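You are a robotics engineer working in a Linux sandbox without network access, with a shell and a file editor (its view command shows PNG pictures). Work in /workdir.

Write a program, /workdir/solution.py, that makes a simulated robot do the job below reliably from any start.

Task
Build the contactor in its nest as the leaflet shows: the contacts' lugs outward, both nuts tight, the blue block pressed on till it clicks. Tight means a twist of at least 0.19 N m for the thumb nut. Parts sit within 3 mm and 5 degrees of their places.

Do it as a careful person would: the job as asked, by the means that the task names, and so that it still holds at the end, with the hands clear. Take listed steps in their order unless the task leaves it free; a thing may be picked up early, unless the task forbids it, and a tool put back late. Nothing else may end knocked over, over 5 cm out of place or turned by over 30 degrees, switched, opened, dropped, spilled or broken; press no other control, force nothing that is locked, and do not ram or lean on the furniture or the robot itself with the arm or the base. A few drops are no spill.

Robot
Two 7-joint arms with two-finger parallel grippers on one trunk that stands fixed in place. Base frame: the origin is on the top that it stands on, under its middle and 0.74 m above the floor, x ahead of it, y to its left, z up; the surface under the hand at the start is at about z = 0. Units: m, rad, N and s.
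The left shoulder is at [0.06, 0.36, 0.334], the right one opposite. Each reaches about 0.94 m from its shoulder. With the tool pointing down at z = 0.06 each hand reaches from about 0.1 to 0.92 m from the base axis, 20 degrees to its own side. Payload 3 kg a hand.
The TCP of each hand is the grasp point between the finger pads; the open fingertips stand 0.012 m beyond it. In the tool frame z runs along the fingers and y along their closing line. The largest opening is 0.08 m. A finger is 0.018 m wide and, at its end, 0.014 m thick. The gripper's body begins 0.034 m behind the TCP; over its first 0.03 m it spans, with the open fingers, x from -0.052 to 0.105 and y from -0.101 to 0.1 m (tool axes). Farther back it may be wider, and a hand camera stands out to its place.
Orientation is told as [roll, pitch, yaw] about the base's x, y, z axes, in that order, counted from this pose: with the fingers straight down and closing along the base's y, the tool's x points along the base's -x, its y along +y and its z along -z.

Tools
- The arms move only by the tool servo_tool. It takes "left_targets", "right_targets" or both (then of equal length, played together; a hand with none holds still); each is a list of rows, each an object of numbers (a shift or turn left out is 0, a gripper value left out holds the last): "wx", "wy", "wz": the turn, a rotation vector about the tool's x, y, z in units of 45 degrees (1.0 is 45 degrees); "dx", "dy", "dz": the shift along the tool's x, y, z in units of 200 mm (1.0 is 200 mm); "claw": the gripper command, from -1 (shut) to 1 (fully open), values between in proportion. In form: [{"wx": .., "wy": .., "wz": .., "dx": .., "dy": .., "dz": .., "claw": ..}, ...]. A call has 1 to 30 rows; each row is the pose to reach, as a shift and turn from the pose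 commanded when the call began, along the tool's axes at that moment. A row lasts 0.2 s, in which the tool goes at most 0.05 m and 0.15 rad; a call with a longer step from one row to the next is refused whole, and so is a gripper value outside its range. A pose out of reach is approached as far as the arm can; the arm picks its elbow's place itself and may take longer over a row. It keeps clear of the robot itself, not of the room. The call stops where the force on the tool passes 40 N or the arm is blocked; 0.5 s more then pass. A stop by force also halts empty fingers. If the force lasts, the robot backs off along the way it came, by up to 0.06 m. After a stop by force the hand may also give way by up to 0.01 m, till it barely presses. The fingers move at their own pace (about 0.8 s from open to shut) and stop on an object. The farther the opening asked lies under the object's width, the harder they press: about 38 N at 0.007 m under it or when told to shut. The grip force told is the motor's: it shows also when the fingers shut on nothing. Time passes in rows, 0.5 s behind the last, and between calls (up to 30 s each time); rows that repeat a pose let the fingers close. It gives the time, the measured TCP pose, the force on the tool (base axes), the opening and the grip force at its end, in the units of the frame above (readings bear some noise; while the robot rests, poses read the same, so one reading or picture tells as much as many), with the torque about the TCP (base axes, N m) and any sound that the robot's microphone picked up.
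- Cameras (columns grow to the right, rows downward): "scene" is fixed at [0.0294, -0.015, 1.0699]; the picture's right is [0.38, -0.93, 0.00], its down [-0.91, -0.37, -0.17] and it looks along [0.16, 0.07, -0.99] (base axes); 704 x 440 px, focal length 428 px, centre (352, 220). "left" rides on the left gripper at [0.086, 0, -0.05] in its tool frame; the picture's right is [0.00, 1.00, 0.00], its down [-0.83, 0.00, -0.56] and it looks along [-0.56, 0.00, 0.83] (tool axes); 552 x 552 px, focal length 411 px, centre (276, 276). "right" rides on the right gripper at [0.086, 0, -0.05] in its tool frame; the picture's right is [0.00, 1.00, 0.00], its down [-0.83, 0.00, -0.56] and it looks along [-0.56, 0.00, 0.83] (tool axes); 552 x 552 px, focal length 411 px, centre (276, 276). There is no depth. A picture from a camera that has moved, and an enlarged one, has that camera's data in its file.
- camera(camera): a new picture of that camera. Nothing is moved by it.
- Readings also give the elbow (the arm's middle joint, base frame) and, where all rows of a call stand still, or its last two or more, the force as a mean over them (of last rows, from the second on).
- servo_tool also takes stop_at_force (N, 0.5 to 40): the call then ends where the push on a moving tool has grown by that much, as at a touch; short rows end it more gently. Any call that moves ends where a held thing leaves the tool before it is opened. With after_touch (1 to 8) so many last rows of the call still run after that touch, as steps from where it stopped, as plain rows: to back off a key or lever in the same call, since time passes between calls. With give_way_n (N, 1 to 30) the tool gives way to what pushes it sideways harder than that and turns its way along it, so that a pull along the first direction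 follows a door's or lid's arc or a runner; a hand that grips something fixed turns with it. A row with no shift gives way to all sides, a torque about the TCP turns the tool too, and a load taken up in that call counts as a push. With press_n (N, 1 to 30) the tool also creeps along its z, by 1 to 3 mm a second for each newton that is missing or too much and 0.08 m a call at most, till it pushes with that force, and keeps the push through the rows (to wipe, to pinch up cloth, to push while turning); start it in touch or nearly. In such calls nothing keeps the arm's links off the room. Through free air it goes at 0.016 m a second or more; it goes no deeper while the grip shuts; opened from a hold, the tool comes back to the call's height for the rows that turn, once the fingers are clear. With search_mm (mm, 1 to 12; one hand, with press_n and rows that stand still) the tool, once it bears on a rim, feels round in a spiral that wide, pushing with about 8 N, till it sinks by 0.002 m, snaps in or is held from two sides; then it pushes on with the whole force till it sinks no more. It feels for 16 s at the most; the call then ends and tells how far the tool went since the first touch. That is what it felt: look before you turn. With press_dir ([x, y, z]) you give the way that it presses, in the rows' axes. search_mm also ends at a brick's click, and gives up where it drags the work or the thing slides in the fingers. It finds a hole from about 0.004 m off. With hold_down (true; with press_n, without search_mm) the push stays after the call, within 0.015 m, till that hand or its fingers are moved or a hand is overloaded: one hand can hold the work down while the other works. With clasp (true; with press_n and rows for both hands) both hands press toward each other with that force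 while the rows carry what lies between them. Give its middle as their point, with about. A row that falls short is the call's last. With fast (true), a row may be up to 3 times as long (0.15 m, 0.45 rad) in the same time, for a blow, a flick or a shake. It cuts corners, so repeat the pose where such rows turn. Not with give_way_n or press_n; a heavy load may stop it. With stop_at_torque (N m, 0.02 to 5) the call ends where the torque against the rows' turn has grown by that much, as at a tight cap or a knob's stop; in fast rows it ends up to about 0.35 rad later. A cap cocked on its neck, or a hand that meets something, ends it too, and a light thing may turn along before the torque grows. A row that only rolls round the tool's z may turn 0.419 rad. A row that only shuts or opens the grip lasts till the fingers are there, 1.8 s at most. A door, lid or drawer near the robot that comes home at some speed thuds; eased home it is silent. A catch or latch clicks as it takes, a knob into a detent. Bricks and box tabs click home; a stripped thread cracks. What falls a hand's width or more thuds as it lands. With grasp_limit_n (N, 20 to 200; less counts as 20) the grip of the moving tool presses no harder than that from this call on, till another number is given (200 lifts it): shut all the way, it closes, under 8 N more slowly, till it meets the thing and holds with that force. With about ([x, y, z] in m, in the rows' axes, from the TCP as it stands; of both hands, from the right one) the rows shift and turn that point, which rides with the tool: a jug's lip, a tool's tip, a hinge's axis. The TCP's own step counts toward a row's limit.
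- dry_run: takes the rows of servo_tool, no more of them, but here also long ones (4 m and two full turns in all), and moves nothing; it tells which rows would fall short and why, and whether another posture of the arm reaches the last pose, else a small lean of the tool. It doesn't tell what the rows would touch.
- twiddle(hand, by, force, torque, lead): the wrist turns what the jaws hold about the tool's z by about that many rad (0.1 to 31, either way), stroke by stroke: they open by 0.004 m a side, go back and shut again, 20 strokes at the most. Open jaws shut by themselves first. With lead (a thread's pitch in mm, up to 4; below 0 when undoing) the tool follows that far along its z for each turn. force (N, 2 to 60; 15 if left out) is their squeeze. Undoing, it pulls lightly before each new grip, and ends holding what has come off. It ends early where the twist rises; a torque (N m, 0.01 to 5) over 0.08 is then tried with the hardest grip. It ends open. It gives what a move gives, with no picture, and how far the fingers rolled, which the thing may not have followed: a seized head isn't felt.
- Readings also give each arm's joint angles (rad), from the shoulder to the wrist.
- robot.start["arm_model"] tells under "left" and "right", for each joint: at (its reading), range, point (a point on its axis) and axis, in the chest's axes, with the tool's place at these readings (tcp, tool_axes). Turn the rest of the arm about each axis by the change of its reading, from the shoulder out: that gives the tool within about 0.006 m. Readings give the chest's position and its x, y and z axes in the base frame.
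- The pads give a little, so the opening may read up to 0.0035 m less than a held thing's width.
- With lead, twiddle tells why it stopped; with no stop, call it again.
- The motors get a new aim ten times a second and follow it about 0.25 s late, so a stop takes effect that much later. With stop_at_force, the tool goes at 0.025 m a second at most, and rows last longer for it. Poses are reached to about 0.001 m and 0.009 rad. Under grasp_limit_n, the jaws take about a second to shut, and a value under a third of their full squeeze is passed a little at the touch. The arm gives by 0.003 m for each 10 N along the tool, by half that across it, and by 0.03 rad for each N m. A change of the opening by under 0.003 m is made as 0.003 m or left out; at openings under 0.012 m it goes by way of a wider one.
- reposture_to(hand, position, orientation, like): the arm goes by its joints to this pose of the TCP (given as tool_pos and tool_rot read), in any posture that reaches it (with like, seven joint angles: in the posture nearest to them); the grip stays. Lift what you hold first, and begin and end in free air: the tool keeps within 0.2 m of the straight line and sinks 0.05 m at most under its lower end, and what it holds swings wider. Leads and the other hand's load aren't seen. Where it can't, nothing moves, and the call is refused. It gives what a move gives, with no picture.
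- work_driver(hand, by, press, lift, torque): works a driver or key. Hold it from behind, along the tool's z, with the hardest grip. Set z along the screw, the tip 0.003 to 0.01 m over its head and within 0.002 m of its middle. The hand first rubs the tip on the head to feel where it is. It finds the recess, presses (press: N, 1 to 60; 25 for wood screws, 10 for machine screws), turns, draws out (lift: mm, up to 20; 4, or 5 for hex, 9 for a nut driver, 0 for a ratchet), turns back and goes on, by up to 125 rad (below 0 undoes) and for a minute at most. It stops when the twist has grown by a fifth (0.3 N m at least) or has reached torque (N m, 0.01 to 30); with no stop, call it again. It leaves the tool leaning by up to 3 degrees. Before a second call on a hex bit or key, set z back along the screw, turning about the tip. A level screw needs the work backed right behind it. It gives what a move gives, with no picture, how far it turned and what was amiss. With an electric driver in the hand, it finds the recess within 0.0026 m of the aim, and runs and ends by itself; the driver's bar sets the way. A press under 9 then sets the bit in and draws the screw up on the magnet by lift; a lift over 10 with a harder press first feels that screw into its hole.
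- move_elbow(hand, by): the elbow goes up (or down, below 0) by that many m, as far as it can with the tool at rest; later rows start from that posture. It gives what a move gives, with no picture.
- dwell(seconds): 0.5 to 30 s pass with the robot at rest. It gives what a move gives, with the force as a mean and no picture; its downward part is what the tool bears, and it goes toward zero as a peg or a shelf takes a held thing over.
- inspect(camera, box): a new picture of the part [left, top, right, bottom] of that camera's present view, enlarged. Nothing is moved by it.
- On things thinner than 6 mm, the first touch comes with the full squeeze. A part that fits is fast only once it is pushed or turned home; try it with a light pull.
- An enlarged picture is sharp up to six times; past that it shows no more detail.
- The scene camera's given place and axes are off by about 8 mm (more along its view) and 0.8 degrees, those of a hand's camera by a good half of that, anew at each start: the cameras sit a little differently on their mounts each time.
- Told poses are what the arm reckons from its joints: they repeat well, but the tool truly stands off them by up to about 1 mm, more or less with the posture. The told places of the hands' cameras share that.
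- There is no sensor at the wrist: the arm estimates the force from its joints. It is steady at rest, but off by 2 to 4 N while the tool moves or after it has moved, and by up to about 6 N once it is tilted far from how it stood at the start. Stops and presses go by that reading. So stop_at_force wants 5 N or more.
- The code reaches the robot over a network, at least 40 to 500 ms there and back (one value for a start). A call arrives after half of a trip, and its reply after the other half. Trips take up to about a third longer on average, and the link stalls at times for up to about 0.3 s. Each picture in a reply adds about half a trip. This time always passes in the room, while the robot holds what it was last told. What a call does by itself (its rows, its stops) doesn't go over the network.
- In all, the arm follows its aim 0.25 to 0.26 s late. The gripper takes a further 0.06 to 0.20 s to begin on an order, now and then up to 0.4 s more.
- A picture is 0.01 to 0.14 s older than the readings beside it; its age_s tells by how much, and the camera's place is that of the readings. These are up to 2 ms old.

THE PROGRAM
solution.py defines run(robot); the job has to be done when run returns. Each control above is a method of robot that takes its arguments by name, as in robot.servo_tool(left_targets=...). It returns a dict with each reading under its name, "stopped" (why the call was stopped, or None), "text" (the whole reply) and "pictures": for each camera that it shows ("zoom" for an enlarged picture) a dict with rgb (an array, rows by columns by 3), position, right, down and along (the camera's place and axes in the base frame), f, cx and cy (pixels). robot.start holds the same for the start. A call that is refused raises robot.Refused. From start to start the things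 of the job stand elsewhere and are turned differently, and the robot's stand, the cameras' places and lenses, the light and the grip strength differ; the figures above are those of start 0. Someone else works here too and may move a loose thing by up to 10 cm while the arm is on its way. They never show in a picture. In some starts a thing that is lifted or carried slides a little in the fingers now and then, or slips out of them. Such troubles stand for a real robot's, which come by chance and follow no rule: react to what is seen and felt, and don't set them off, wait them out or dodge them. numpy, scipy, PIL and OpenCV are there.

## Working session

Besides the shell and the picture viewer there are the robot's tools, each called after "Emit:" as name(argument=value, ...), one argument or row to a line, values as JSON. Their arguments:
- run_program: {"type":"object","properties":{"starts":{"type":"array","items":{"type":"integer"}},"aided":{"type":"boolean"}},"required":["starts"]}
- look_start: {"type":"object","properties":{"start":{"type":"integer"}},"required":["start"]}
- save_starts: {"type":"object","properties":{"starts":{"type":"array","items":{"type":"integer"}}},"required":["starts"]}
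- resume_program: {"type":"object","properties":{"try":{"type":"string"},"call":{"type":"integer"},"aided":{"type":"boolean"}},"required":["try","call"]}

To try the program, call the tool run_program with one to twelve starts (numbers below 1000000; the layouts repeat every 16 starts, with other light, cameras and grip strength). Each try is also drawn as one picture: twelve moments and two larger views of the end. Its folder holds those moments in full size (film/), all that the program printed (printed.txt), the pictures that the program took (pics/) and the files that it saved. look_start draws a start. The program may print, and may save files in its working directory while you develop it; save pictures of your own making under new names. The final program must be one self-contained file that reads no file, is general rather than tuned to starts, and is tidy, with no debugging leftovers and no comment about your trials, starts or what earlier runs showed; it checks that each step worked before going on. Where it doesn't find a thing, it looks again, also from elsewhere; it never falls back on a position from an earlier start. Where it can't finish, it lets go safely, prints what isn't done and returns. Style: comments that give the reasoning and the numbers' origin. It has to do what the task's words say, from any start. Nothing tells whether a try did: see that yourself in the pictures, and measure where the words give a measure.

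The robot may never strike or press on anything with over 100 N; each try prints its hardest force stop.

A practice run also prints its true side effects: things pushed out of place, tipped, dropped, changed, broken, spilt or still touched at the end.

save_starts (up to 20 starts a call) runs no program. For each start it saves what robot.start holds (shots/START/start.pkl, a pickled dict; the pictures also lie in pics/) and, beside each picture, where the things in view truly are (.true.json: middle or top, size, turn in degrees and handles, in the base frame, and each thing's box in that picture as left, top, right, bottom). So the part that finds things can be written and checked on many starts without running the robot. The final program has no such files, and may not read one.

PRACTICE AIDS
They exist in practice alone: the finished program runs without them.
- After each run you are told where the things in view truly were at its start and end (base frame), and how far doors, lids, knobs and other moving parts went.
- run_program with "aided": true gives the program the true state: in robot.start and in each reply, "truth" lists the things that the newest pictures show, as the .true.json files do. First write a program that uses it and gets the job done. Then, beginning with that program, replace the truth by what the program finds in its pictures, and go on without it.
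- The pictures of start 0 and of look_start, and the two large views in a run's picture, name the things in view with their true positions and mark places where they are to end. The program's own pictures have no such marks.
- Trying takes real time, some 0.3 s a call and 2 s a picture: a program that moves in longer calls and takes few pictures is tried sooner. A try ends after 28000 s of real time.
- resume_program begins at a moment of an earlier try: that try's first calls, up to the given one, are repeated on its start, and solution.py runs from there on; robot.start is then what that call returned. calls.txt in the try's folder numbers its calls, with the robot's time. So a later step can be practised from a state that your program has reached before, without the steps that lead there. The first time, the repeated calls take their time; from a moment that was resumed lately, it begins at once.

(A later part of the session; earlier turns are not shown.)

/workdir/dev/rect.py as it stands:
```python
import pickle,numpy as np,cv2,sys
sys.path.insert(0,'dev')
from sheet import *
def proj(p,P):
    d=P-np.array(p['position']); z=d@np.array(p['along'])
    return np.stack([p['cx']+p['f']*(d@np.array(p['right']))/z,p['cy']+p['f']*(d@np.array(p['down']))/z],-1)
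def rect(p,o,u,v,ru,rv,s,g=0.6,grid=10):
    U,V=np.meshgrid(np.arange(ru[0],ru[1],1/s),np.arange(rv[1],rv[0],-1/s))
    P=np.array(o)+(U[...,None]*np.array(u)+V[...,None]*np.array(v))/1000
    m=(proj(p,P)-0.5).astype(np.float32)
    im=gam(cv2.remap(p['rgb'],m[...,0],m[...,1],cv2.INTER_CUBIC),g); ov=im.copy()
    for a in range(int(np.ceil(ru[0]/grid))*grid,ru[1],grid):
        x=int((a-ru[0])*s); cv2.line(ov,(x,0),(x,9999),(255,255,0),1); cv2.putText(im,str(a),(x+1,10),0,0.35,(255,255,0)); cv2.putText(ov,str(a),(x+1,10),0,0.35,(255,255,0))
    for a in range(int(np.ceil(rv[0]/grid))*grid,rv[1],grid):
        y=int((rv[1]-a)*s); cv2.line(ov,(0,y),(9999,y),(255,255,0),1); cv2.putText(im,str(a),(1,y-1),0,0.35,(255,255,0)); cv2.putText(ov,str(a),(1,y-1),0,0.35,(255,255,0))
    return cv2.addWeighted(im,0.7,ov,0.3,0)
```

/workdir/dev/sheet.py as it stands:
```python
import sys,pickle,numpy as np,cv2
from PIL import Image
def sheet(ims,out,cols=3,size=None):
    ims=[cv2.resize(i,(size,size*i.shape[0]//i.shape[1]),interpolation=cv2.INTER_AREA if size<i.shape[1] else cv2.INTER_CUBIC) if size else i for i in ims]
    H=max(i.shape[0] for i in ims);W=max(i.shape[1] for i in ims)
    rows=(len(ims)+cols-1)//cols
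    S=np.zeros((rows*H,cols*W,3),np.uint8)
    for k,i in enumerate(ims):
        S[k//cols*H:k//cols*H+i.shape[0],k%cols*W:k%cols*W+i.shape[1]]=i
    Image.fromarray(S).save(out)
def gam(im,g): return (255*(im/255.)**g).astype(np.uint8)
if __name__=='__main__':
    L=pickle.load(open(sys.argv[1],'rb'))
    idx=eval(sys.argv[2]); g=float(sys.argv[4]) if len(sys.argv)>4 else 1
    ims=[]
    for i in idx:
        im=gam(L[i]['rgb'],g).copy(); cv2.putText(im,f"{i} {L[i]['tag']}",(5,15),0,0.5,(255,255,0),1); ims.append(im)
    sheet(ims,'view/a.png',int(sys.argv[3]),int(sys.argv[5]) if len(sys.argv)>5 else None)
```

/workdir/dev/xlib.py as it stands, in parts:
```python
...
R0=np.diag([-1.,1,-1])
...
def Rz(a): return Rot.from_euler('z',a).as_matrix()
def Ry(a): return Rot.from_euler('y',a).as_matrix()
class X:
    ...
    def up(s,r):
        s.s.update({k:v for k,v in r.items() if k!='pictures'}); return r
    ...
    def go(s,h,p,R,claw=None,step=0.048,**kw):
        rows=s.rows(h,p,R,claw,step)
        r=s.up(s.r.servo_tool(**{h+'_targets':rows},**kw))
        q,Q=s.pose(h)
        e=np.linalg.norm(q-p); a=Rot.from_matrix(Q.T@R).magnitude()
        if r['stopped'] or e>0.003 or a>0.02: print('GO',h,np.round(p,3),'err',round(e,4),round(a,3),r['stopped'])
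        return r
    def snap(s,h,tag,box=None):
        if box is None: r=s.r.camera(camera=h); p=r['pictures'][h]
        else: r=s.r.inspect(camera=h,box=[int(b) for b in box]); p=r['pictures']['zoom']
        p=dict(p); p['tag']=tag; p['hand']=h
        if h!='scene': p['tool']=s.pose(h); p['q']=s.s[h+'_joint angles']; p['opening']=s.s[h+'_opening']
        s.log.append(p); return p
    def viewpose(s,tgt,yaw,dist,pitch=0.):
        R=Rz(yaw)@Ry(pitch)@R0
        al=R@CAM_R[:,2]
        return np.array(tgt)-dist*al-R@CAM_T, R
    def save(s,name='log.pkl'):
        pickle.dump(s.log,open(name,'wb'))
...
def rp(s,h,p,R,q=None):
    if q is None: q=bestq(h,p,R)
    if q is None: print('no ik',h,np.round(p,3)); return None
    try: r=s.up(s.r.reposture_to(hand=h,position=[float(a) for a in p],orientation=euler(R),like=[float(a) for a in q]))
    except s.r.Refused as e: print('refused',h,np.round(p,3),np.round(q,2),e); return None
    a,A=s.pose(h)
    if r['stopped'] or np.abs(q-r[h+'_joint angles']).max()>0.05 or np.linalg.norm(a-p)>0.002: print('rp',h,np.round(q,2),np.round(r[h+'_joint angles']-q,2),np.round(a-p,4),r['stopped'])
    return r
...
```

```bash
cd /workdir; cat > dev/vlib.py <<'E'
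import cv2, numpy as np
from scipy.spatial.transform import Rotation
MM=1e-3
def pose(p=(0,0,0),R=np.eye(3)):
    T=np.eye(4); T[:3,:3]=R; T[:3,3]=p; return T
def turn(x=0.,y=0.,z=0.): return Rotation.from_rotvec([x,y,z]).as_matrix()
def twist(v): return pose(v[:3],turn(*v[3:]))
def carry(T,P): return np.asarray(P)@T[:3,:3].T+T[:3,3]
inv=np.linalg.inv
def prism(low,high):
    low,high=np.array(low,float)*MM,np.array(high,float)*MM
    n=np.cross(np.roll(low,-1,0)-low,high-low); n/=np.linalg.norm(n,axis=1)[:,None]
    planes=np.vstack([np.c_[n,(n*low).sum(1)],[0,0,-1,-low[0,2]],[0,0,1,high[0,2]]])
    edges=np.concatenate([np.stack([r,np.roll(r,-1,0)],1) for r in (low,high)]+[np.stack([low,high],1)])
    return dict(planes=planes,edges=edges,corners=np.vstack([low,high]))
def box(x,y,lx,ly,z0,z1,top=None):
    ring=lambda a,b,z:[(x+i*a/2,y+j*b/2,z) for i,j in ((1,-1),(1,1),(-1,1),(-1,-1))]
    return prism(ring(lx,ly,z0),ring(*(top or (lx,ly)),z1))
def rod(x,y,d,z0,z1,top=None,sides=12):
    a=np.arange(sides)*2*np.pi/sides
    ring=lambda d,z:np.c_[x+d/2*np.cos(a),y+d/2*np.sin(a),0*a+z]
    s=prism(ring(d,z0),ring(top or d,z1))
    s['edges']=np.concatenate([bore(x,y,d,z0)['edges'],bore(x,y,top or d,z1)['edges']])
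    s['round']=np.array([x,y,z0,z1,d/2,(top or d)/2])*MM
    return s
def bore(x,y,d,z):
    n=16; a=np.arange(n)*2*np.pi/n; r=d/2/np.cos(np.pi/n)
    c=np.c_[x+r*np.cos(a),y+r*np.sin(a),0*a+z]*MM
    return dict(edges=np.stack([c,np.roll(c,-1,0)],1),ring=True)
class Shape:
    def __init__(s,items,step=2.0,like=None):
        s.solids=[i for i in items if 'planes' in i]
        k=max(len(i['planes']) for i in s.solids)
        s.planes=np.array([np.vstack([i['planes']]+[i['planes'][:1]]*(k-len(i['planes']))) for i in s.solids])
        s.rounds=np.array([i['round'] for i in items if 'round' in i]).reshape(-1,6)
        E=np.concatenate([i['edges'] for i in items])
        ring=np.concatenate([[('ring' in i) or ('round' in i)]*len(i['edges']) for i in items])
        d=E[:,1]-E[:,0]; L=np.linalg.norm(d,axis=1)
        if like is None:
            n=np.where(ring,1,np.maximum(1,(L/(step*MM)).astype(int)))
            s.e=np.repeat(np.arange(len(E)),n); s.t=np.concatenate([(np.arange(k)+.5)/k for k in n])
            P=E[s.e,0]+s.t[:,None]*d[s.e]; T=(d/L[:,None])[s.e]
            u=np.cross(T,np.where(abs(T[:,2:])>.7,[1.,0,0],[0,0,1.])); u/=np.linalg.norm(u,axis=1)[:,None]; v=np.cross(T,u)
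            fill=sum(s.inside(P+.25*MM*(i*u+j*v)).astype(int) for i in (-1,1) for j in (-1,1))
            keep=(fill<2)|(fill==3)|(ring[s.e]&(fill<4))
            s.e,s.t=s.e[keep],s.t[keep]
            s.rn=np.maximum(1,((s.rounds[:,3]-s.rounds[:,2])/(step*MM)).astype(int))
        else: s.e,s.t,s.rn=like.e,like.t,like.rn
        s.P=E[s.e,0]+s.t[:,None]*d[s.e]; s.T=(d/L[:,None])[s.e]
    def inside(s,P):
        return ((s.planes[...,:3]@P.T-s.planes[...,3:]).max(1)<0).any(0)
    def outline(s,eye):
        P,T=[s.P],[s.T]
        for (x,y,z0,z1,r0,r1),n in zip(s.rounds,s.rn):
            a=np.arctan2(eye[1]-y,eye[0]-x); dist=np.hypot(eye[1]-y,eye[0]-x)
            c=np.clip((r0+(r1-r0)*(eye[2]-z0)/(z1-z0))/dist,-1,1); t=(np.arange(n)[:,None]+.5)/n
            for sg in (-1,1):
                u=np.array([np.cos(a+sg*np.arccos(c)),np.sin(a+sg*np.arccos(c)),0])
                lo,hi=[x,y,z0]+r0*u,[x,y,z1]+r1*u
                P.append(lo+t*(hi-lo)); T.append(np.tile((hi-lo)/np.linalg.norm(hi-lo),(n,1)))
        return np.vstack(P),np.vstack(T)
    def hides(s,P,eye,shrink=0.15*MM):
        A,b=s.planes[...,:3],s.planes[...,3:]-shrink
        gap=b-A@P.T; rate=A@(eye-P).T
        t=gap/np.where(abs(rate)<1e-12,1e-12,rate)
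        enter=np.where(rate<-1e-12,t,0).max(1); leave=np.where(rate>-1e-12,t,1).min(1)
        return (np.maximum(enter,0)<np.minimum(leave,1)).any(0)
class View:
    def __init__(s,pic):
        s.rgb=pic['rgb']; s.f=pic['f']; s.c=np.array([pic['cx'],pic['cy']])-0.5
        R=Rotation.from_matrix(np.array([pic['right'],pic['down'],pic['along']]).T).as_matrix()
        s.told=pose(pic['position'],R); s.T=s.told.copy()
        s.img=cv2.GaussianBlur(np.sqrt(s.rgb.astype(np.float32)/255),(0,0),0.8)
    def pix(s,Q): return Q[...,:2]/Q[...,2:]*s.f+s.c
    def project(s,P): return s.pix(carry(inv(s.T),P))
    def edges(s,uv,n,reach):
        k=np.arange(-int(reach)-2,int(reach)+3); t=np.c_[-n[:,1],n[:,0]]
        prof=0
        for j in (-2,0,2):
            m=(uv[:,None]+k[:,None]*n[:,None]+j*t[:,None]).astype(np.float32)
            prof=prof+cv2.remap(s.img,m[...,0],m[...,1],cv2.INTER_LINEAR,borderMode=cv2.BORDER_REPLICATE)/3
        g=np.linalg.norm(prof[:,2:]-prof[:,:-2],axis=2); k=k[2:-2]
        a,b,c=g[:,:-2],g[:,1:-1],g[:,2:]
        score=np.where((b>=a)&(b>c),b/(b+0.06),0)*np.exp(-0.5*(k/(0.6*reach))**2)
        i=score.argmax(1); r=np.arange(len(i)); a,b,c=a[r,i],b[r,i],c[r,i]
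        off=k[i]+np.clip(0.5*(a-c)/np.minimum(a-2*b+c,-1e-9),-.5,.5)
        return off,np.where(score[r,i]>0,np.clip((b-0.012)/0.04,0,1),0)
E
cat > dev/models.py <<'E'
PM=(-1,1)
def m_frame(p):
    it=[box(0,0,p['pl'],p['pw'],0,p['pt']),box(0,0,p['L'],p['W'],p['pt'],p['fz'])]
    L,W,wi,ws,H=p['L']/2,p['W']/2,p['wi'],p['ws'],p['H']
    for s in PM:
        it+=[box(s*(L+wi)/2,0,L-wi,2*W,p['fz'],p['sz']),box(s*(L+ws)/2,0,L-ws,2*W,p['sz'],H)]
        it+=[box(s*(ws+wi)/2,t*(W+p['sw'])/2,ws-wi,W-p['sw'],p['sz'],H) for t in PM]
        it+=[box(0,s*(W-p['lt']/2),2*wi,p['lt'],p['fz'],p['lz']),box(s*p['gx'],0,p['gl'],p['gw'],p['fz'],p['gz'])]
        it+=[rod(s*p['sx'],0,p['sd'],H,p['s1']),rod(s*p['sx'],0,p['sd'],p['s1'],p['s2'],p['sd2'])]
        for t in PM: it+=[rod(s*p['px'],t*p['py'],p['pd'],H,p['p1']),rod(s*p['px'],t*p['py'],p['pd'],p['p1'],p['p2'],p['pd2'])]
    it+=[box(0,0,p['cw'],p['cw'],p['fz'],p['c1']),box(0,0,p['cw'],p['cw'],p['c1'],p['c2'],(p['cw2'],p['cw2']))]
    return it
P_frame=dict(pl=180,pw=108,pt=6,L=128,W=88,fz=12,wi=44,ws=50.5,H=66,sz=50,sw=10.5,lt=3,lz=22,gx=37.5,gl=7,gw=17,gz=46,sx=57,sd=5,s1=118,s2=120,sd2=3,px=57,py=30,pd=5,p1=71,p2=74,pd2=3,cw=17,c1=44,c2=46,cw2=15)
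def m_contact(p):
    return [box(0,0,p['w'],p['l'],0,p['t']),box(0,p['l']/2-p['lt']/2,p['w'],p['lt'],p['t'],p['h']),bore(0,p['hy'],p['hd'],p['t']),bore(0,p['py'],p['pd'],p['pz'])]
P_contact=dict(w=21,l=34,t=3,lt=3,h=19,hy=-1,hd=6.4,py=-11.5,pd=8,pz=3.3)
def m_bridge(p):
    w,l,a,b=p['w']/2,p['l']/2,p['a']/2,p['b']/2
    return [box(s*(w+a)/2,0,w-a,2*l,0,p['t']) for s in PM]+[box(0,s*(l+b)/2,2*a,l-b,0,p['t']) for s in PM]+[box(s*(w-p['wt']/2),0,p['wt'],2*l,p['t'],p['h']) for s in PM]
P_bridge=dict(w=16,l=46,a=6,b=15.5,t=3,wt=1.8,h=11)
def m_nut(p): return [rod(0,0,p['d'],p['z0'],p['h']),bore(0,0,p['hd'],p['h'])]
P_nut=dict(d=24.4,z0=4,h=14,hd=5.5)
def ring(o,i,z0,z1): return [box(s*(o+i)/4,0,(o-i)/2,o,z0,z1) for s in PM]+[box(0,s*(o+i)/4,i,(o-i)/2,z0,z1) for s in PM]
def m_coil(p): return ring(p['w'],p['i'],0,p['t'])+ring(p['w2'],p['i'],p['t'],p['h']-p['t'])+ring(p['w'],p['i'],p['h']-p['t'],p['h'])
P_coil=dict(w=42,i=18.5,t=2.5,w2=39,h=28)
def m_carrier(p):
    it=[box(0,0,p['al'],p['aw'],0,p['z1']),box(0,0,p['l'],p['w'],p['z1'],p['z2'])]
    for k in (-1,0,1): it+=[box(k*p['s'],0,p['bl'],p['bw'],p['z2'],p['z3']),box(k*p['s'],0,p['tl'],p['tw'],p['z3'],p['z4']),box(k*p['s'],0,p['tl'],p['tw'],p['z4'],p['z5'],(p['tl2'],p['tw2']))]
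    return it
P_carrier=dict(al=82,aw=18,z1=6,l=100,w=20,z2=10,s=30,bl=14,bw=16,z3=28,tl=5,tw=14,z4=37,z5=40,tl2=3.5,tw2=12)
def m_rail(p):
    it=[box(0,0,p['l'],p['w'],0,p['t'])]
    for s in PM: it+=[bore(s*p['hx'],0,p['hd'],p['t']),box(s*p['r1'],0,p['r1w'],p['rl'],p['t'],p['rz']),box(s*p['r2'],0,p['r2w'],p['rl'],p['t'],p['rz'])]
    for k in (-1,0,1): it+=[rod(k*p['s'],0,p['sd'],p['t'],p['s1']),rod(k*p['s'],0,p['sd'],p['s1'],p['s2'],p['sd2'])]
    return it
P_rail=dict(l=132,w=26,t=8,hx=57,hd=6.2,r1=15,r1w=7,r2=43,r2w=3,rl=24,rz=12,s=30,sd=5,s1=20,s2=22,sd2=3)
def m_chute(p):
    it=[box(0,0,p['l'],p['w'],p['z1'],p['z2']),box(0,0,p['nl'],p['nw'],p['z2'],p['z3']),box(0,0,p['kl'],p['kw'],p['z3'],p['z4'])]
    for s in PM: it+=[box(s*(p['l']-p['gl'])/2,0,p['gl'],p['w'],0,p['z1']),box(s*p['dx'],0,p['dt'],p['dw'],p['dz'],p['z1']),bore(s*p['hx'],0,p['hd'],p['z2'])]
    return it
P_chute=dict(l=132,w=50,z1=28,z2=32,nl=18,nw=10,z3=35,kl=21,kw=12,z4=39,gl=18,dx=15,dt=2,dw=50,dz=8,hx=57,hd=6.4)
MODELS={k:(globals()['m_'+k],globals()['P_'+k]) for k in 'frame contact bridge nut coil carrier rail chute'.split()}
E
cat > dev/dimfit.py <<'E'
import pickle,sys,json
sys.path.insert(0,'dev')
from sheet import *
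exec(open('dev/vlib.py').read()); exec(open('dev/models.py').read())
from scipy.optimize import least_squares
np.set_printoptions(precision=2,suppress=True,linewidth=200)
def draw(v,sh,T,g=0.7):
    eye=carry(inv(T),v.T[:3,3]); P,_=sh.outline(eye); P=P[~sh.hides(P,eye)]
    im=gam(v.rgb,g).copy()
    for u in v.project(carry(T,P)): cv2.circle(im,tuple(int(a) for a in np.round(u*16)),14,(0,255,0),-1,cv2.LINE_AA,4)
    return im
def dimfit(name,pics,xy,yaw,mount,free_mount=False,sched=(3,2,1.5,1,0.7,0.5,0.4),dims_from=2,par=None,step=2.0,vs=(0.0004,0.001),freef=False,z=0,quiet=False,dsig=1.0):
    fn,p0=MODELS[name]; p0=dict(par or p0); keys=list(p0); V=[View(p) for p in pics]; nk=len(keys)
    hs=sorted(set(p['hand'] for p in pics))
    x=np.zeros(nk+3+14+6*len(V)); x[:nk]=[p0[k] for k in keys]; x[nk:nk+3]=[xy[0]*1000,xy[1]*1000,yaw]
    for i,h in enumerate(('left','right')): x[nk+3+6*i:nk+9+6*i]=mount[h]
    x0=x.copy()
    def unpack(x,like=None):
        sh=Shape(fn(dict(zip(keys,x[:nk]))),step,like); T=pose([x[nk]*MM,x[nk+1]*MM,z],turn(z=np.radians(x[nk+2])))
        for i,v in enumerate(V):
            j=nk+3+6*(pics[i]['hand']=='right'); v.T=v.told@twist(x[j:j+6]*MM)@twist(x[nk+17+6*i:nk+23+6*i]*MM); v.f=pics[i]['f']*(1+x[nk+15+(pics[i]['hand']=='right')]*MM)
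        return sh,T
    for it,mm in enumerate(sched):
        sh,T=unpack(x); obs=[]
        for v in V:
            eye=carry(inv(T),v.T[:3,3]); P,D=sh.outline(eye); uv=v.project(carry(T,P))
            d=v.project(carry(T,P+1e-4*D))-uv; ln=np.linalg.norm(d,axis=1); sc=v.f/np.linalg.norm(eye)*MM
            k=np.where(~sh.hides(P,eye)&(uv>4).all(1)&(uv<v.rgb.shape[0]-5).all(1)&(ln>0.025*sc))[0]
            n=np.c_[-d[k,1],d[k,0]]/ln[k,None]; off,w=v.edges(uv[k],n,max(2,mm*sc))
            obs.append((k,n,(uv[k]*n).sum(1)+off,w,sc))
        sig=np.r_[np.full(nk,dsig if it>=dims_from else 1e-3),1e3,1e3,1e3,np.tile([5,5,5,8,8,8] if free_mount else [1e-3]*6,2),[5 if freef else 1e-3]*2,np.tile([vs[0]*1000]*3+[vs[1]*1000]*3,len(V))]
        def res(x):
            s2,T=unpack(x,sh); o=[]
            for v,(k,n,m,w,sc) in zip(V,obs):
                P,_=s2.outline(carry(inv(T),v.T[:3,3])); o.append(((v.project(carry(T,P[k]))*n).sum(1)-m)/sc)
            return np.concatenate(o)
        W=np.concatenate([o[3] for o in obs]); r=res(x); J=np.array([(res(x+0.01*e)-r)/0.01 for e in np.eye(len(x))]).T; dx=np.zeros(len(x))
        for _ in range(8):
            w=W/(1+((r+J@dx)/(0.3*mm))**2)/0.4**2
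            H=J.T@(w[:,None]*J)+np.diag(sig**-2.); dx=-np.linalg.solve(H,J.T@(w*r)+(x-x0)/sig**2)
        x+=dx
    r=res(x); sd=np.sqrt(np.diag(inv(H))); sh,T=unpack(x)
    print(name,'pose',x[nk:nk+3],'med',np.median(abs(r[W>.5])).round(3))
    if not quiet: print('  ',' '.join(f'{k}={a:.2f}'+('?' if s>0.3 else '') for k,a,s in zip(keys,x,sd)))
    if free_mount: print('  mount',x[nk+3:nk+15],'f',x[nk+15:nk+17],'sd',sd[nk+3:nk+17])
    print('   views rms',x[nk+17:].reshape(-1,6).std(0))
    return dict(par=dict(zip(keys,x[:nk])),mount={'left':x[nk+3:nk+9],'right':x[nk+9:nk+15]},ims=[draw(v,sh,T) for v in V],views=x[nk+17:].reshape(-1,6),V=V,T=T)
E
cat > dev/t.py <<'E'
exec(open('dev/dimfit.py').read())
L=pickle.load(open('runs/006_start7/log.pkl','rb'))
m={'left':np.zeros(6),'right':np.zeros(6)}
r=dimfit('frame',L[29:44],(0.3,0.05),-90,m,True,sched=(5,4,3,2,1.5,1,0.7,0.5,0.5),dims_from=3,step=3)
pickle.dump(r['mount'],open('dev/mount7.pkl','wb'))
print(r['views'])
sheet([r['ims'][i] for i in (0,6,8)],'view/a.png',3)
r=dimfit('frame',L[29:44],(0.3,0.05),-90,r['mount'],True,sched=(1.5,1,0.7,0.5,0.5),dims_from=0,step=3,par=r['par'],freef=True)
E
time python3 dev/t.py
```

```text
frame pose [300.25  49.17 -89.98] med 0.105
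   pl=182.67? pw=109.43 pt=4.90 L=131.20 W=89.24 fz=11.37 wi=43.94 ws=50.45 H=65.06 sz=49.25 sw=10.70 lt=3.56 lz=20.99 gx=36.82 gl=7.77 gw=17.70 gz=45.01 sx=57.81 sd=4.93 s1=116.99 s2=118.25 sd2=2.87 px=57.84 py=29.88 pd=5.01 p1=69.50 p2=73.05 pd2=3.00 cw=17.93 c1=43.49? c2=45.24 cw2=16.14
  mount [ 0.29 -1.54 -0.1  -0.7   2.41 -2.81 -0.05 -2.91  3.82 -3.26  3.64 -4.26] f [ 0. -0.] sd [0.24 0.19 0.62 0.48 0.7  0.96 0.23 0.17 0.61 0.45 0.69 0.95 0.   0.  ]
   views rms [0.22 0.37 0.32 0.37 0.38 0.32]
[[ 0.54 -0.54 -0.23 -0.21  0.8   0.56]
 [-0.02 -0.45 -0.46  0.24  0.35  0.21]
 [-0.18 -0.16 -0.3  -0.14  0.01 -0.13]
 [-0.23  0.31 -0.08  0.68 -0.58 -0.04]
 [-0.    0.62  0.25 -0.72 -0.03 -0.49]
 [-0.22  0.05  0.25  0.56 -0.48  0.13]
 [ 0.12  0.16  0.58 -0.42 -0.03 -0.28]
 [ 0.15  0.06  0.49 -0.25 -0.45 -0.31]
 [-0.22  0.16  0.17 -0.33 -0.08  0.28]
 [-0.32 -0.1  -0.07 -0.12 -0.    0.12]
 [-0.07 -0.29  0.01  0.2   0.53  0.56]
 [ 0.17 -0.22 -0.24  0.23  0.3  -0.15]
 [ 0.21 -0.21 -0.26  0.32  0.23 -0.5 ]
 [-0.11  0.86  0.36 -0.27 -0.51 -0.16]
 [ 0.2  -0.29 -0.45  0.17  0.03  0.09]]
frame pose [300.24  49.16 -89.97] med 0.105
   pl=183.20? pw=109.76 pt=4.82 L=131.56 W=89.49 fz=11.32 wi=44.07 ws=50.59 H=65.16 sz=49.28 sw=10.73 lt=3.57 lz=20.98 gx=36.93 gl=7.79 gw=17.75 gz=45.05 sx=57.96 sd=4.94 s1=117.21 s2=118.48 sd2=2.88 px=57.99 py=29.96 pd=5.02 p1=69.59 p2=73.18 pd2=3.01 cw=17.98 c1=43.10? c2=45.29 cw2=16.19
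  mount [ 0.25 -1.51 -0.66 -0.68  2.56 -3.   -0.07 -2.89  3.38 -3.26  3.75 -4.45] f [-1.03 -1.43] sd [0.24 0.19 0.67 0.48 0.7  0.96 0.23 0.17 0.64 0.45 0.69 0.95 1.27 1.19]
   views rms [0.22 0.36 0.31 0.38 0.4  0.32]
real	0m30.170s
user	0m32.466s
sys	0m0.447s
```

View /workdir/view/a.png

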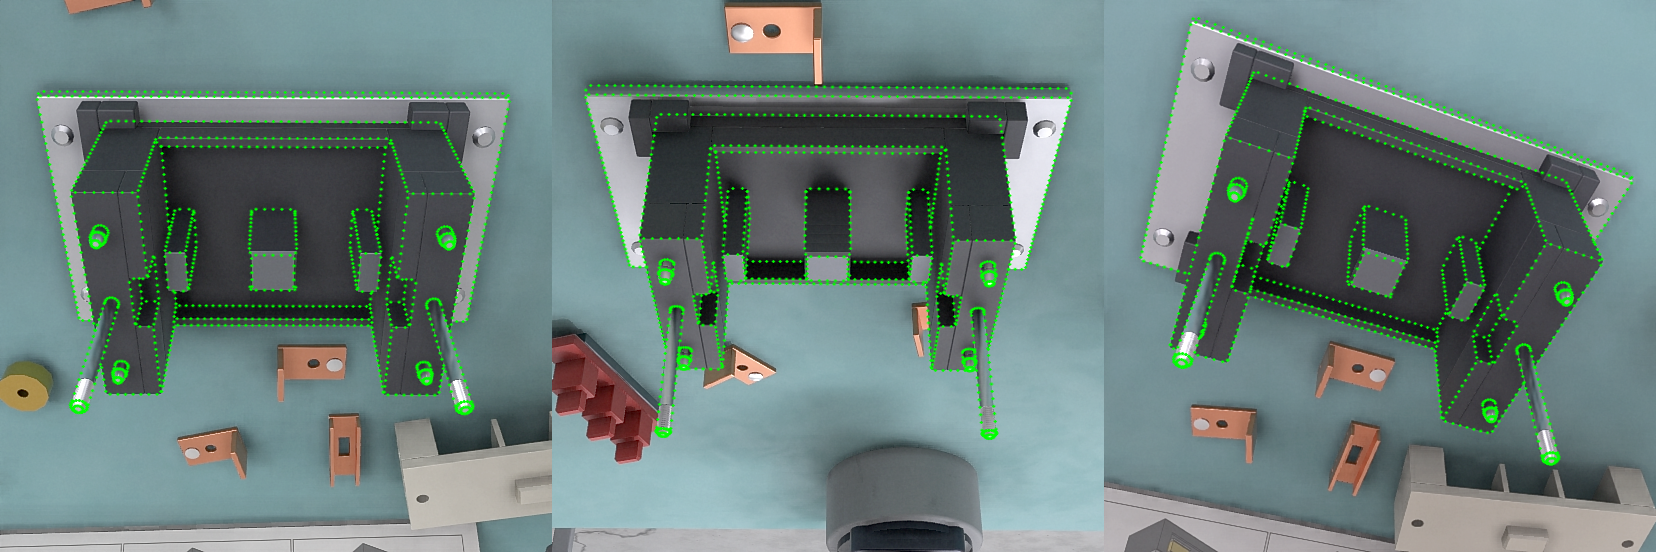

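```bash
cd /workdir; cat >> dev/models.py <<'E'
P_frame.update(pl=184,pw=110,pt=6,L=131.8,W=89.8,fz=12,wi=44.1,ws=50.6,H=66,sz=50,sw=10.7,lt=3.8,lz=22,gx=37,gl=7.8,gw=17.8,gz=46,sx=58,sd=5,s1=118,s2=119.5,sd2=3,px=58,py=30,pd=5,p1=71,p2=74,pd2=3,cw=18,c1=44,c2=46,cw2=16)
E
cat > dev/t.py <<'E'
exec(open('dev/dimfit.py').read())
L=pickle.load(open('runs/006_start7/log.pkl','rb'))
m=pickle.load(open('dev/mount7.pkl','rb'))
r=dimfit('frame',L[29:44],(0.30025,0.0492),-90,m,True,sched=(1.5,1,0.7,0.5,0.5),dims_from=9,step=3,quiet=True)
m=r['mount']; pickle.dump(m,open('dev/mount7b.pkl','wb'))
r=dimfit('frame',L[29:44],(0.30025,0.0492),-90,m,False,sched=(1,0.7,0.5,0.5),dims_from=0,step=2)
ims=[]
for n,idx,xy,yaw in [('chute',[0,1,2,3,4],(0.439,0.185),-78),('rail',range(6,13),(0.416,0.394),-160),('contact',range(13,19),(0.201,-0.01),-168),('bridge',range(20,25),(0.191,-0.173),18),('nut',[25,26,27],(0.213,-0.102),0),('coil',[44,45,46,47],(0.29,0.213),29),('carrier',[49,50,51,52],(0.138,0.17),20)]:
    r=dimfit(n,[L[i] for i in idx],xy,yaw,m,sched=(3,2,2,1.5,1.5,1,1,0.7,0.5,0.4,0.4),dims_from=1,step=1.5,dsig=2)
    ims+=[r['ims'][1],r['ims'][-1]]
sheet(ims,'view/a.png',4,420)
E
time python3 dev/t.py
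```

```text
frame pose [300.28  49.14 -89.98] med 0.147
  mount [ 0.27 -0.96 -2.18 -0.32  2.56 -2.86 -0.16 -2.38  1.68 -3.05  4.   -4.34] f [-0. -0.] sd [0.25 0.18 0.16 0.45 0.72 1.   0.24 0.16 0.15 0.42 0.72 0.99 0.   0.  ]
   views rms [0.18 0.3  0.29 0.59 0.66 0.36]
frame pose [300.2   49.12 -89.97] med 0.103
   pl=183.86 pw=110.13 pt=4.89 L=132.04 W=89.82 fz=11.41 wi=44.22 ws=50.78 H=65.45 sz=49.51 sw=10.77 lt=3.59 lz=21.10 gx=37.06 gl=7.82 gw=17.82 gz=45.28 sx=58.17 sd=4.96 s1=117.79 s2=119.02 sd2=2.88 px=58.20 py=30.06 pd=5.03 p1=69.95 p2=73.52 pd2=3.03 cw=18.04 c1=43.53? c2=45.52 cw2=16.25
   views rms [0.23 0.36 0.35 0.38 0.42 0.36]
chute pose [440.35 183.36 -78.42] med 0.035
   l=132.26 w=50.04 z1=26.13 z2=31.56 nl=18.56 nw=12.05 z3=37.30 kl=22.02 kw=12.10 z4=37.29 gl=18.93 dx=15.05 dt=2.88 dw=49.76 dz=7.00 hx=58.16 hd=6.39
   views rms [0.1  0.06 0.16 0.22 0.26 0.22]
rail pose [ 416.91  392.58 -159.95] med 0.055
   l=131.98 w=25.83 t=9.82 hx=58.07 hd=5.98 r1=15.04 r1w=6.30 r2=43.10 r2w=2.48 rl=25.51 rz=13.96 s=30.04 sd=4.85 s1=20.27 s2=21.95 sd2=2.89
   views rms [0.46 0.42 0.25 0.66 0.82 0.13]
contact pose [ 202.15  -11.67 -168.43] med 0.03
   w=20.82 l=33.88 t=2.65 lt=0.01 h=2.68 hy=1.15 hd=6.35 py=-11.10 pd=8.06? pz=3.43?
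   views rms [0.13 0.12 0.11 0.26 0.23 0.02]
bridge pose [ 191.76 -174.01   18.48] med 0.048
   w=15.83 l=45.84 a=6.15 b=15.36 t=2.80 wt=1.73 h=10.76
   views rms [0.04 0.11 0.1  0.16 0.06 0.05]
nut pose [ 213.93 -103.15  -34.74] med 0.053
   d=24.44 z0=3.79? h=14.00? hd=5.60
   views rms [0.02 0.15 0.   0.25 0.04 0.  ]
coil pose [290.37 213.16  29.03] med 0.026
   w=42.06 i=19.30 t=2.51 w2=37.71 h=27.51
   views rms [0.12 0.09 0.05 0.14 0.16 0.09]
carrier pose [138.   170.01  20.22] med 0.041
   al=81.86 aw=19.53 z1=6.98 l=100.24 w=20.05 z2=12.36 s=30.05 bl=13.81 bw=17.78 z3=28.54 tl=5.05 tw=13.93 z4=38.28? z5=39.96 tl2=3.14 tw2=12.05
   views rms [0.08 0.14 0.17 0.34 0.19 0.12]
real	0m30.222s
user	0m37.245s
sys	0m0.370s
```

View /workdir/view/a.png

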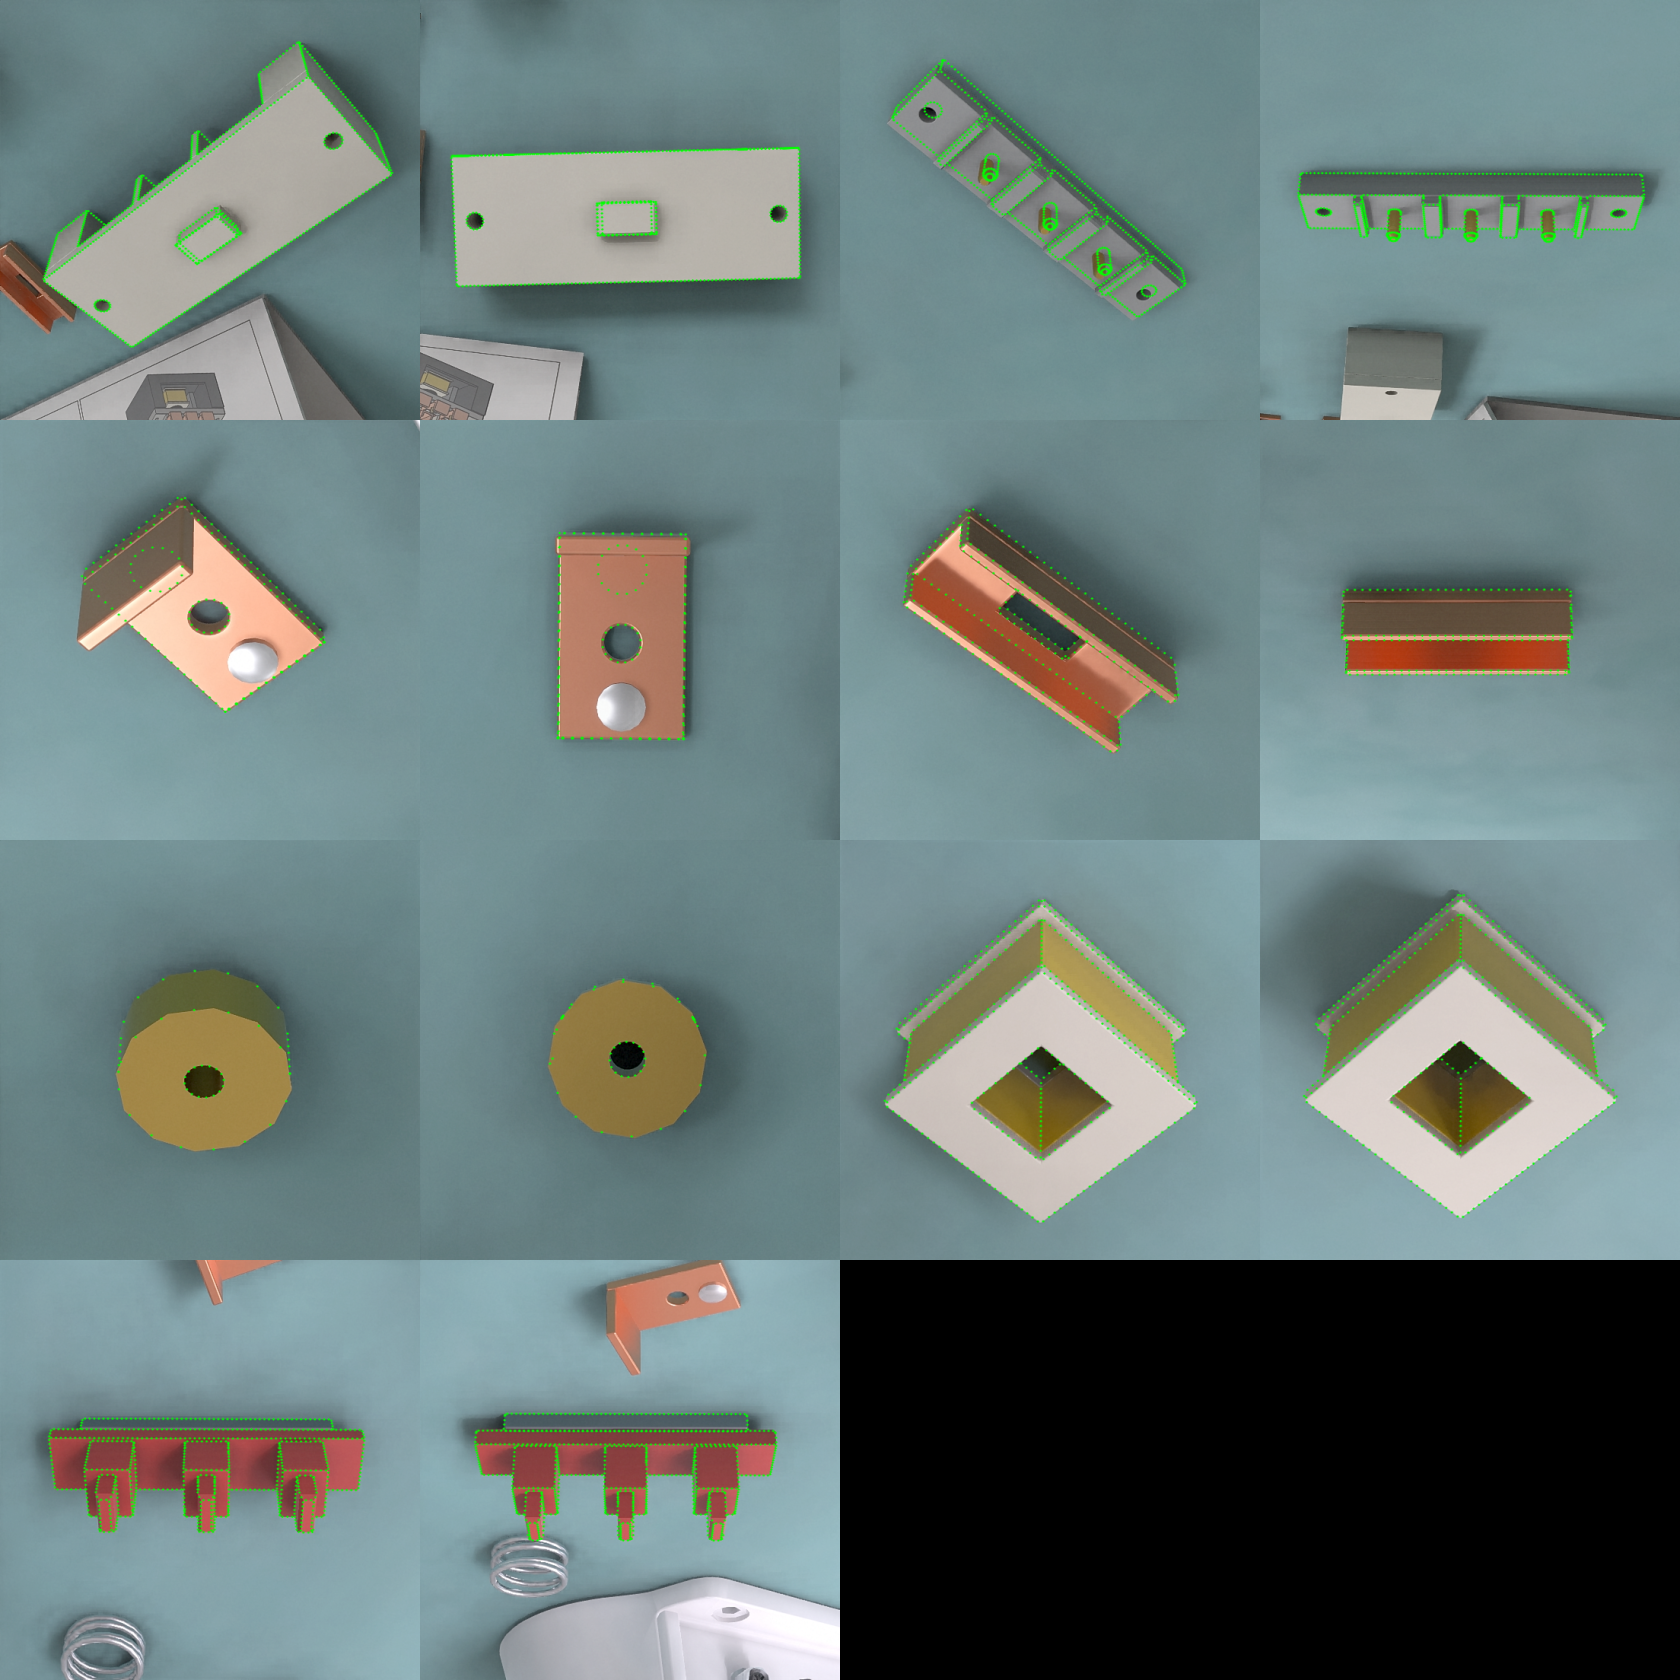

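```bash
cd /workdir; python3 -c "
import json
for x in json.load(open('shots/9/pics/000_scene.true.json'))['things']: print(x['name'],x['centre'],x['size'],x['yaw'])"
```

```text
magnet coil [0.457, -0.114, 0.014] [0.042, 0.042, 0.028] -99.0
return spring [0.362, -0.184, 0.007] [0.032, 0.031, 0.014] 97.0
contact carrier [0.259, 0.202, 0.02] [0.1, 0.02, 0.04] -38.0
contact bridge [0.305, -0.23, 0.006] [0.016, 0.046, 0.011] -115.0
contact bridge [0.211, -0.243, 0.006] [0.016, 0.046, 0.011] 21.0
terminal rail [0.138, 0.201, 0.011] [0.132, 0.026, 0.022] 87.0
fixed contact [0.172, 0.051, 0.01] [0.021, 0.034, 0.019] 178.0
fixed contact [0.19, -0.439, 0.01] [0.021, 0.034, 0.019] 163.0
terminal rail [0.335, 0.329, 0.011] [0.132, 0.026, 0.022] 19.0
fixed contact [0.356, -0.297, 0.01] [0.021, 0.034, 0.019] -168.0
fixed contact [0.173, -0.113, 0.01] [0.021, 0.034, 0.019] 16.0
fixed contact [0.416, 0.001, 0.01] [0.021, 0.034, 0.019] -81.0
arc chute [0.421, 0.186, 0.02] [0.132, 0.05, 0.039] -13.0
thumb nut [0.13, -0.144, 0.007] [0.025, 0.024, 0.014] 175.0
thumb nut [0.248, -0.322, 0.007] [0.025, 0.024, 0.014] 82.0
auxiliary block [0.348, -0.427, 0.013] [0.04, 0.032, 0.026] -165.0
```

```bash
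cd /workdir; cat > dev/e3.py <<'E'
def run(robot):
    x=X(robot); sc=robot.start['pictures']['scene']
    def sbox(P,size):
        d=np.array(P)-sc['position']; z=d@sc['along']; u=sc['cx']+sc['f']*(d@sc['right'])/z; v=sc['cy']+sc['f']*(d@sc['down'])/z; h=sc['f']*size/z/2
        return [max(0,u-h*1.6),max(0,v-h),min(704,u+h*1.6),min(440,v+h)]
    def tour(h,name,c,size,yaws,extra):
        for yaw,pitch,dist in [(y,0,0.27) for y in yaws]+extra:
            p,R=x.viewpose(c,np.radians(yaw),dist,np.radians(pitch))
            if x.rp(h,p,R) is None: continue
            x.up(robot.dwell(seconds=0.5))
            half=max(46,411*size/dist/2+14)
            x.snap(h,f'{name} {yaw} {pitch}',[276-half,276-half,276+half,276+half])
    x.go('left',[0.55,0.2,0.45],R0)
    x.rp('left',[0.35,0.55,0.55],Rz(0.6)@R0)
    h='right'
    P=np.array([0.36,-0.5,0.25])
    az=np.arctan2(P[1]-sc['position'][1],P[0]-sc['position'][0])
    for yaw in (0,90,-90):
        R=Rz(az)@Ry(np.radians(22))@Rz(np.radians(yaw))@R0
        x.rp(h,P,R); x.up(robot.dwell(seconds=0.5))
        p=x.snap('scene',f'hand {yaw}',sbox(P-R[:,2]*0.05,0.2)); p['tool']=x.pose(h)
    tour(h,'block',[0.348,-0.427,0.013],0.06,[-165,-120,-75,105,150],[(-165,30,0.3)])
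    tour(h,'spring',[0.362,-0.184,0.007],0.04,[0,-60,-120,60,120],[(0,30,0.3),(60,-25,0.38)])
    tour(h,'base',[0.3,0.0,0.05],0.19,[20,68,110,150],[])
    R=Rz(np.radians(15))@R0
    x.rp(h,[0.348,-0.427,0.2],R)
    x.snap(h,'fingers open')
    x.go(h,[0.348,-0.427,0.1],R); x.go(h,[0.348,-0.427,0.022],R,stop_at_force=8)
    r=x.up(robot.servo_tool(right_targets=[{'claw':-1}])); print(r['text'])
    x.snap(h,'held')
    x.go(h,[0.37,-0.45,0.2],R)
    for a in (-60,-90):
        R2=Rz(az)@Ry(np.radians(22-a))@R0
        x.rp(h,[0.36,-0.5,0.28],R2)
        p=x.snap('scene',f'under {a}',sbox([0.36,-0.5,0.28],0.07)); p['tool']=x.pose(h)
    x.save()
E
cat dev/xlib.py dev/e3.py > solution.py
```

```text
(no output)
```

Emit:
run_program(
  starts=[9],
  aided=true,
)

```text
start 9: the program ran to its end; ended at 114 s after 67 calls; force stops 0; side effects: ct aux is still touched; picture: runs/007_start9/film.png
truly, at the start (base frame, m): magnet coil middle [0.457, -0.114, 0.014], turned -99.0 degrees; return spring middle [0.362, -0.184, 0.007], turned 97.0 degrees; contact carrier middle [0.259, 0.202, 0.02], turned -38.0 degrees; contact bridge middle [0.305, -0.23, 0.006], turned -115.0 degrees; contact bridge middle [0.211, -0.243, 0.006], turned 21.0 degrees; terminal rail middle [0.138, 0.201, 0.011], turned 87.0 degrees; fixed contact middle [0.172, 0.051, 0.01], turned 178.0 degrees; fixed contact middle [0.19, -0.439, 0.01], turned 163.0 degrees; terminal rail middle [0.335, 0.329, 0.011], turned 19.0 degrees; fixed contact middle [0.356, -0.297, 0.01], turned -168.0 degrees; fixed contact middle [0.173, -0.113, 0.01], turned 16.0 degrees; fixed contact middle [0.416, 0.001, 0.01], turned -81.0 degrees; arc chute middle [0.421, 0.186, 0.02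], turned -13.0 degrees; thumb nut middle [0.13, -0.144, 0.007], turned 175.0 degrees; thumb nut middle [0.248, -0.322, 0.007], turned 82.0 degrees; auxiliary block middle [0.348, -0.427, 0.013], turned -165.0 degrees
truly, at the end (base frame, m): magnet coil middle [0.457, -0.114, 0.014], turned -99.0 degrees; return spring middle [0.362, -0.184, 0.007], turned 97.0 degrees; contact carrier middle [0.259, 0.202, 0.02], turned -38.0 degrees; contact bridge middle [0.305, -0.23, 0.006], turned -115.0 degrees; contact bridge middle [0.211, -0.243, 0.006], turned 21.0 degrees; fixed contact middle [0.172, 0.051, 0.01], turned 178.0 degrees; fixed contact middle [0.19, -0.439, 0.01], turned 163.0 degrees; terminal rail middle [0.335, 0.329, 0.011], turned 19.0 degrees; fixed contact middle [0.356, -0.297, 0.01], turned -168.0 degrees; fixed contact middle [0.173, -0.113, 0.01], turned 16.0 degrees; fixed contact middle [0.416, 0.001, 0.01], turned -81.0 degrees; arc chute middle [0.421, 0.186, 0.02], turned -13.0 degrees; thumb nut middle [0.13, -0.144, 0.007], turned 175.0 degrees; thumb nut middle [0.248, -0.322, 0.007], turned 82.0 degrees; auxiliary block middle [0.355, -0.507, 0.283], turned 56.0 degrees
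rp right [-0.15 -0.32  0.01  2.85  0.01  0.61 -3.55] [ 0.05  0.   -0.05  0.   -0.03 -0.    0.02] [-0.0003 -0.     -0.0005] None
no ik right [ 0.331 -0.363  0.186]
rp right [-0.43 -0.4   0.03  2.92  0.02  0.62 -2.25] [ 0.05 -0.   -0.06  0.   -0.03 -0.    0.03] [-0.0004  0.0002  0.0005] None
rp right [-0.5  -0.97  1.15  2.95  1.05  1.05 -1.35] [ 0.04  0.07 -0.05  0.01 -0.05 -0.06  0.04] [0.0002 0.     0.0002] None
rp right [ 0.59 -0.07 -0.19  2.43  0.19  1.28  0.3 ] [-0.12  0.    0.12  0.    0.01 -0.   -0.  ] [ 0.      0.     -0.0006] None
no ik right [ 0.248 -0.381  0.192]
time: 106.5
left_tool_pos: [0.3503, 0.55, 0.5499]
left_tool_rot: [-0.005, 0.0, 0.601]
left_wrist_force: [-0.2, 0.7, 0.2]
left_mean force: [-0.1, 0.73, 0.31]
left_ft_torque: [0.05, -0.15, 0.08]
left_opening: 0.08
left_grasp_force: 0.2
left_joint angles: [-0.641, -0.618, 0.038, 2.094, 0.028, 1.665, -0.007]
left_elbow: [-0.0312, 0.288, 0.6391]
right_tool_pos: [0.3486, -0.4267, 0.022]
right_tool_rot: [-0.005, -0.005, 0.262]
right_wrist_force: [0.5, 0.3, 0.5]
right_mean force: [0.6, 0.24, 0.31]
right_ft_torque: [0.01, 0.12, 0.11]
right_opening: 0.0312
right_grasp_force: 44.8
right_joint angles: [0.18, 0.302, -0.103, 2.829, 1.328, 0.026, -1.51]
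right_elbow: [0.231, -0.338, 0.6111]
right joints allow a turn about the tool's z of: [3.665, -4.189]
chest position: [-0.0, -0.0002, 0.3342]
chest axes: [[1.0, 0.0, 0.0], [0.0, 1.0, 0.0], [0.0, 0.0, 1.0]]
refused right [ 0.36 -0.5   0.28] [ 1.72  1.6  -1.49  2.6   0.22  1.28 -1.6 ] it found no way there; nothing moved
```

```bash
cd /workdir; cat > dev/t.py <<'E'
exec(open('dev/rect.py').read())
L=pickle.load(open('runs/007_start9/log.pkl','rb'))
print([(i,p['tag']) for i,p in enumerate(L)])
ims=[]
for i,ax in ((1,0),(0,1),(2,0)):
    t,R=L[i]['tool']; ims.append(rect(L[i],t,R[:,ax],-R[:,2],(-125,125),(-25,150),2.2,1.0,20))
sheet(ims,'view/b.png',3)
E
python3 dev/t.py; python3 dev/sheet.py runs/007_start9/log.pkl "[3,4,5,6,7,8,9,10,13,-3,-2,-1]" 4 0.9 400
```

```text
[(0, 'hand 0'), (1, 'hand 90'), (2, 'hand -90'), (3, 'block -165 0'), (4, 'block -120 0'), (5, 'block 105 0'), (6, 'block 150 0'), (7, 'block -165 30'), (8, 'spring 0 0'), (9, 'spring -60 0'), (10, 'spring -120 0'), (11, 'spring 60 0'), (12, 'spring 120 0'), (13, 'spring 0 30'), (14, 'base 20 0'), (15, 'base 68 0'), (16, 'base 110 0'), (17, 'base 150 0'), (18, 'fingers open'), (19, 'held'), (20, 'under -60'), (21, 'under -90')]
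```

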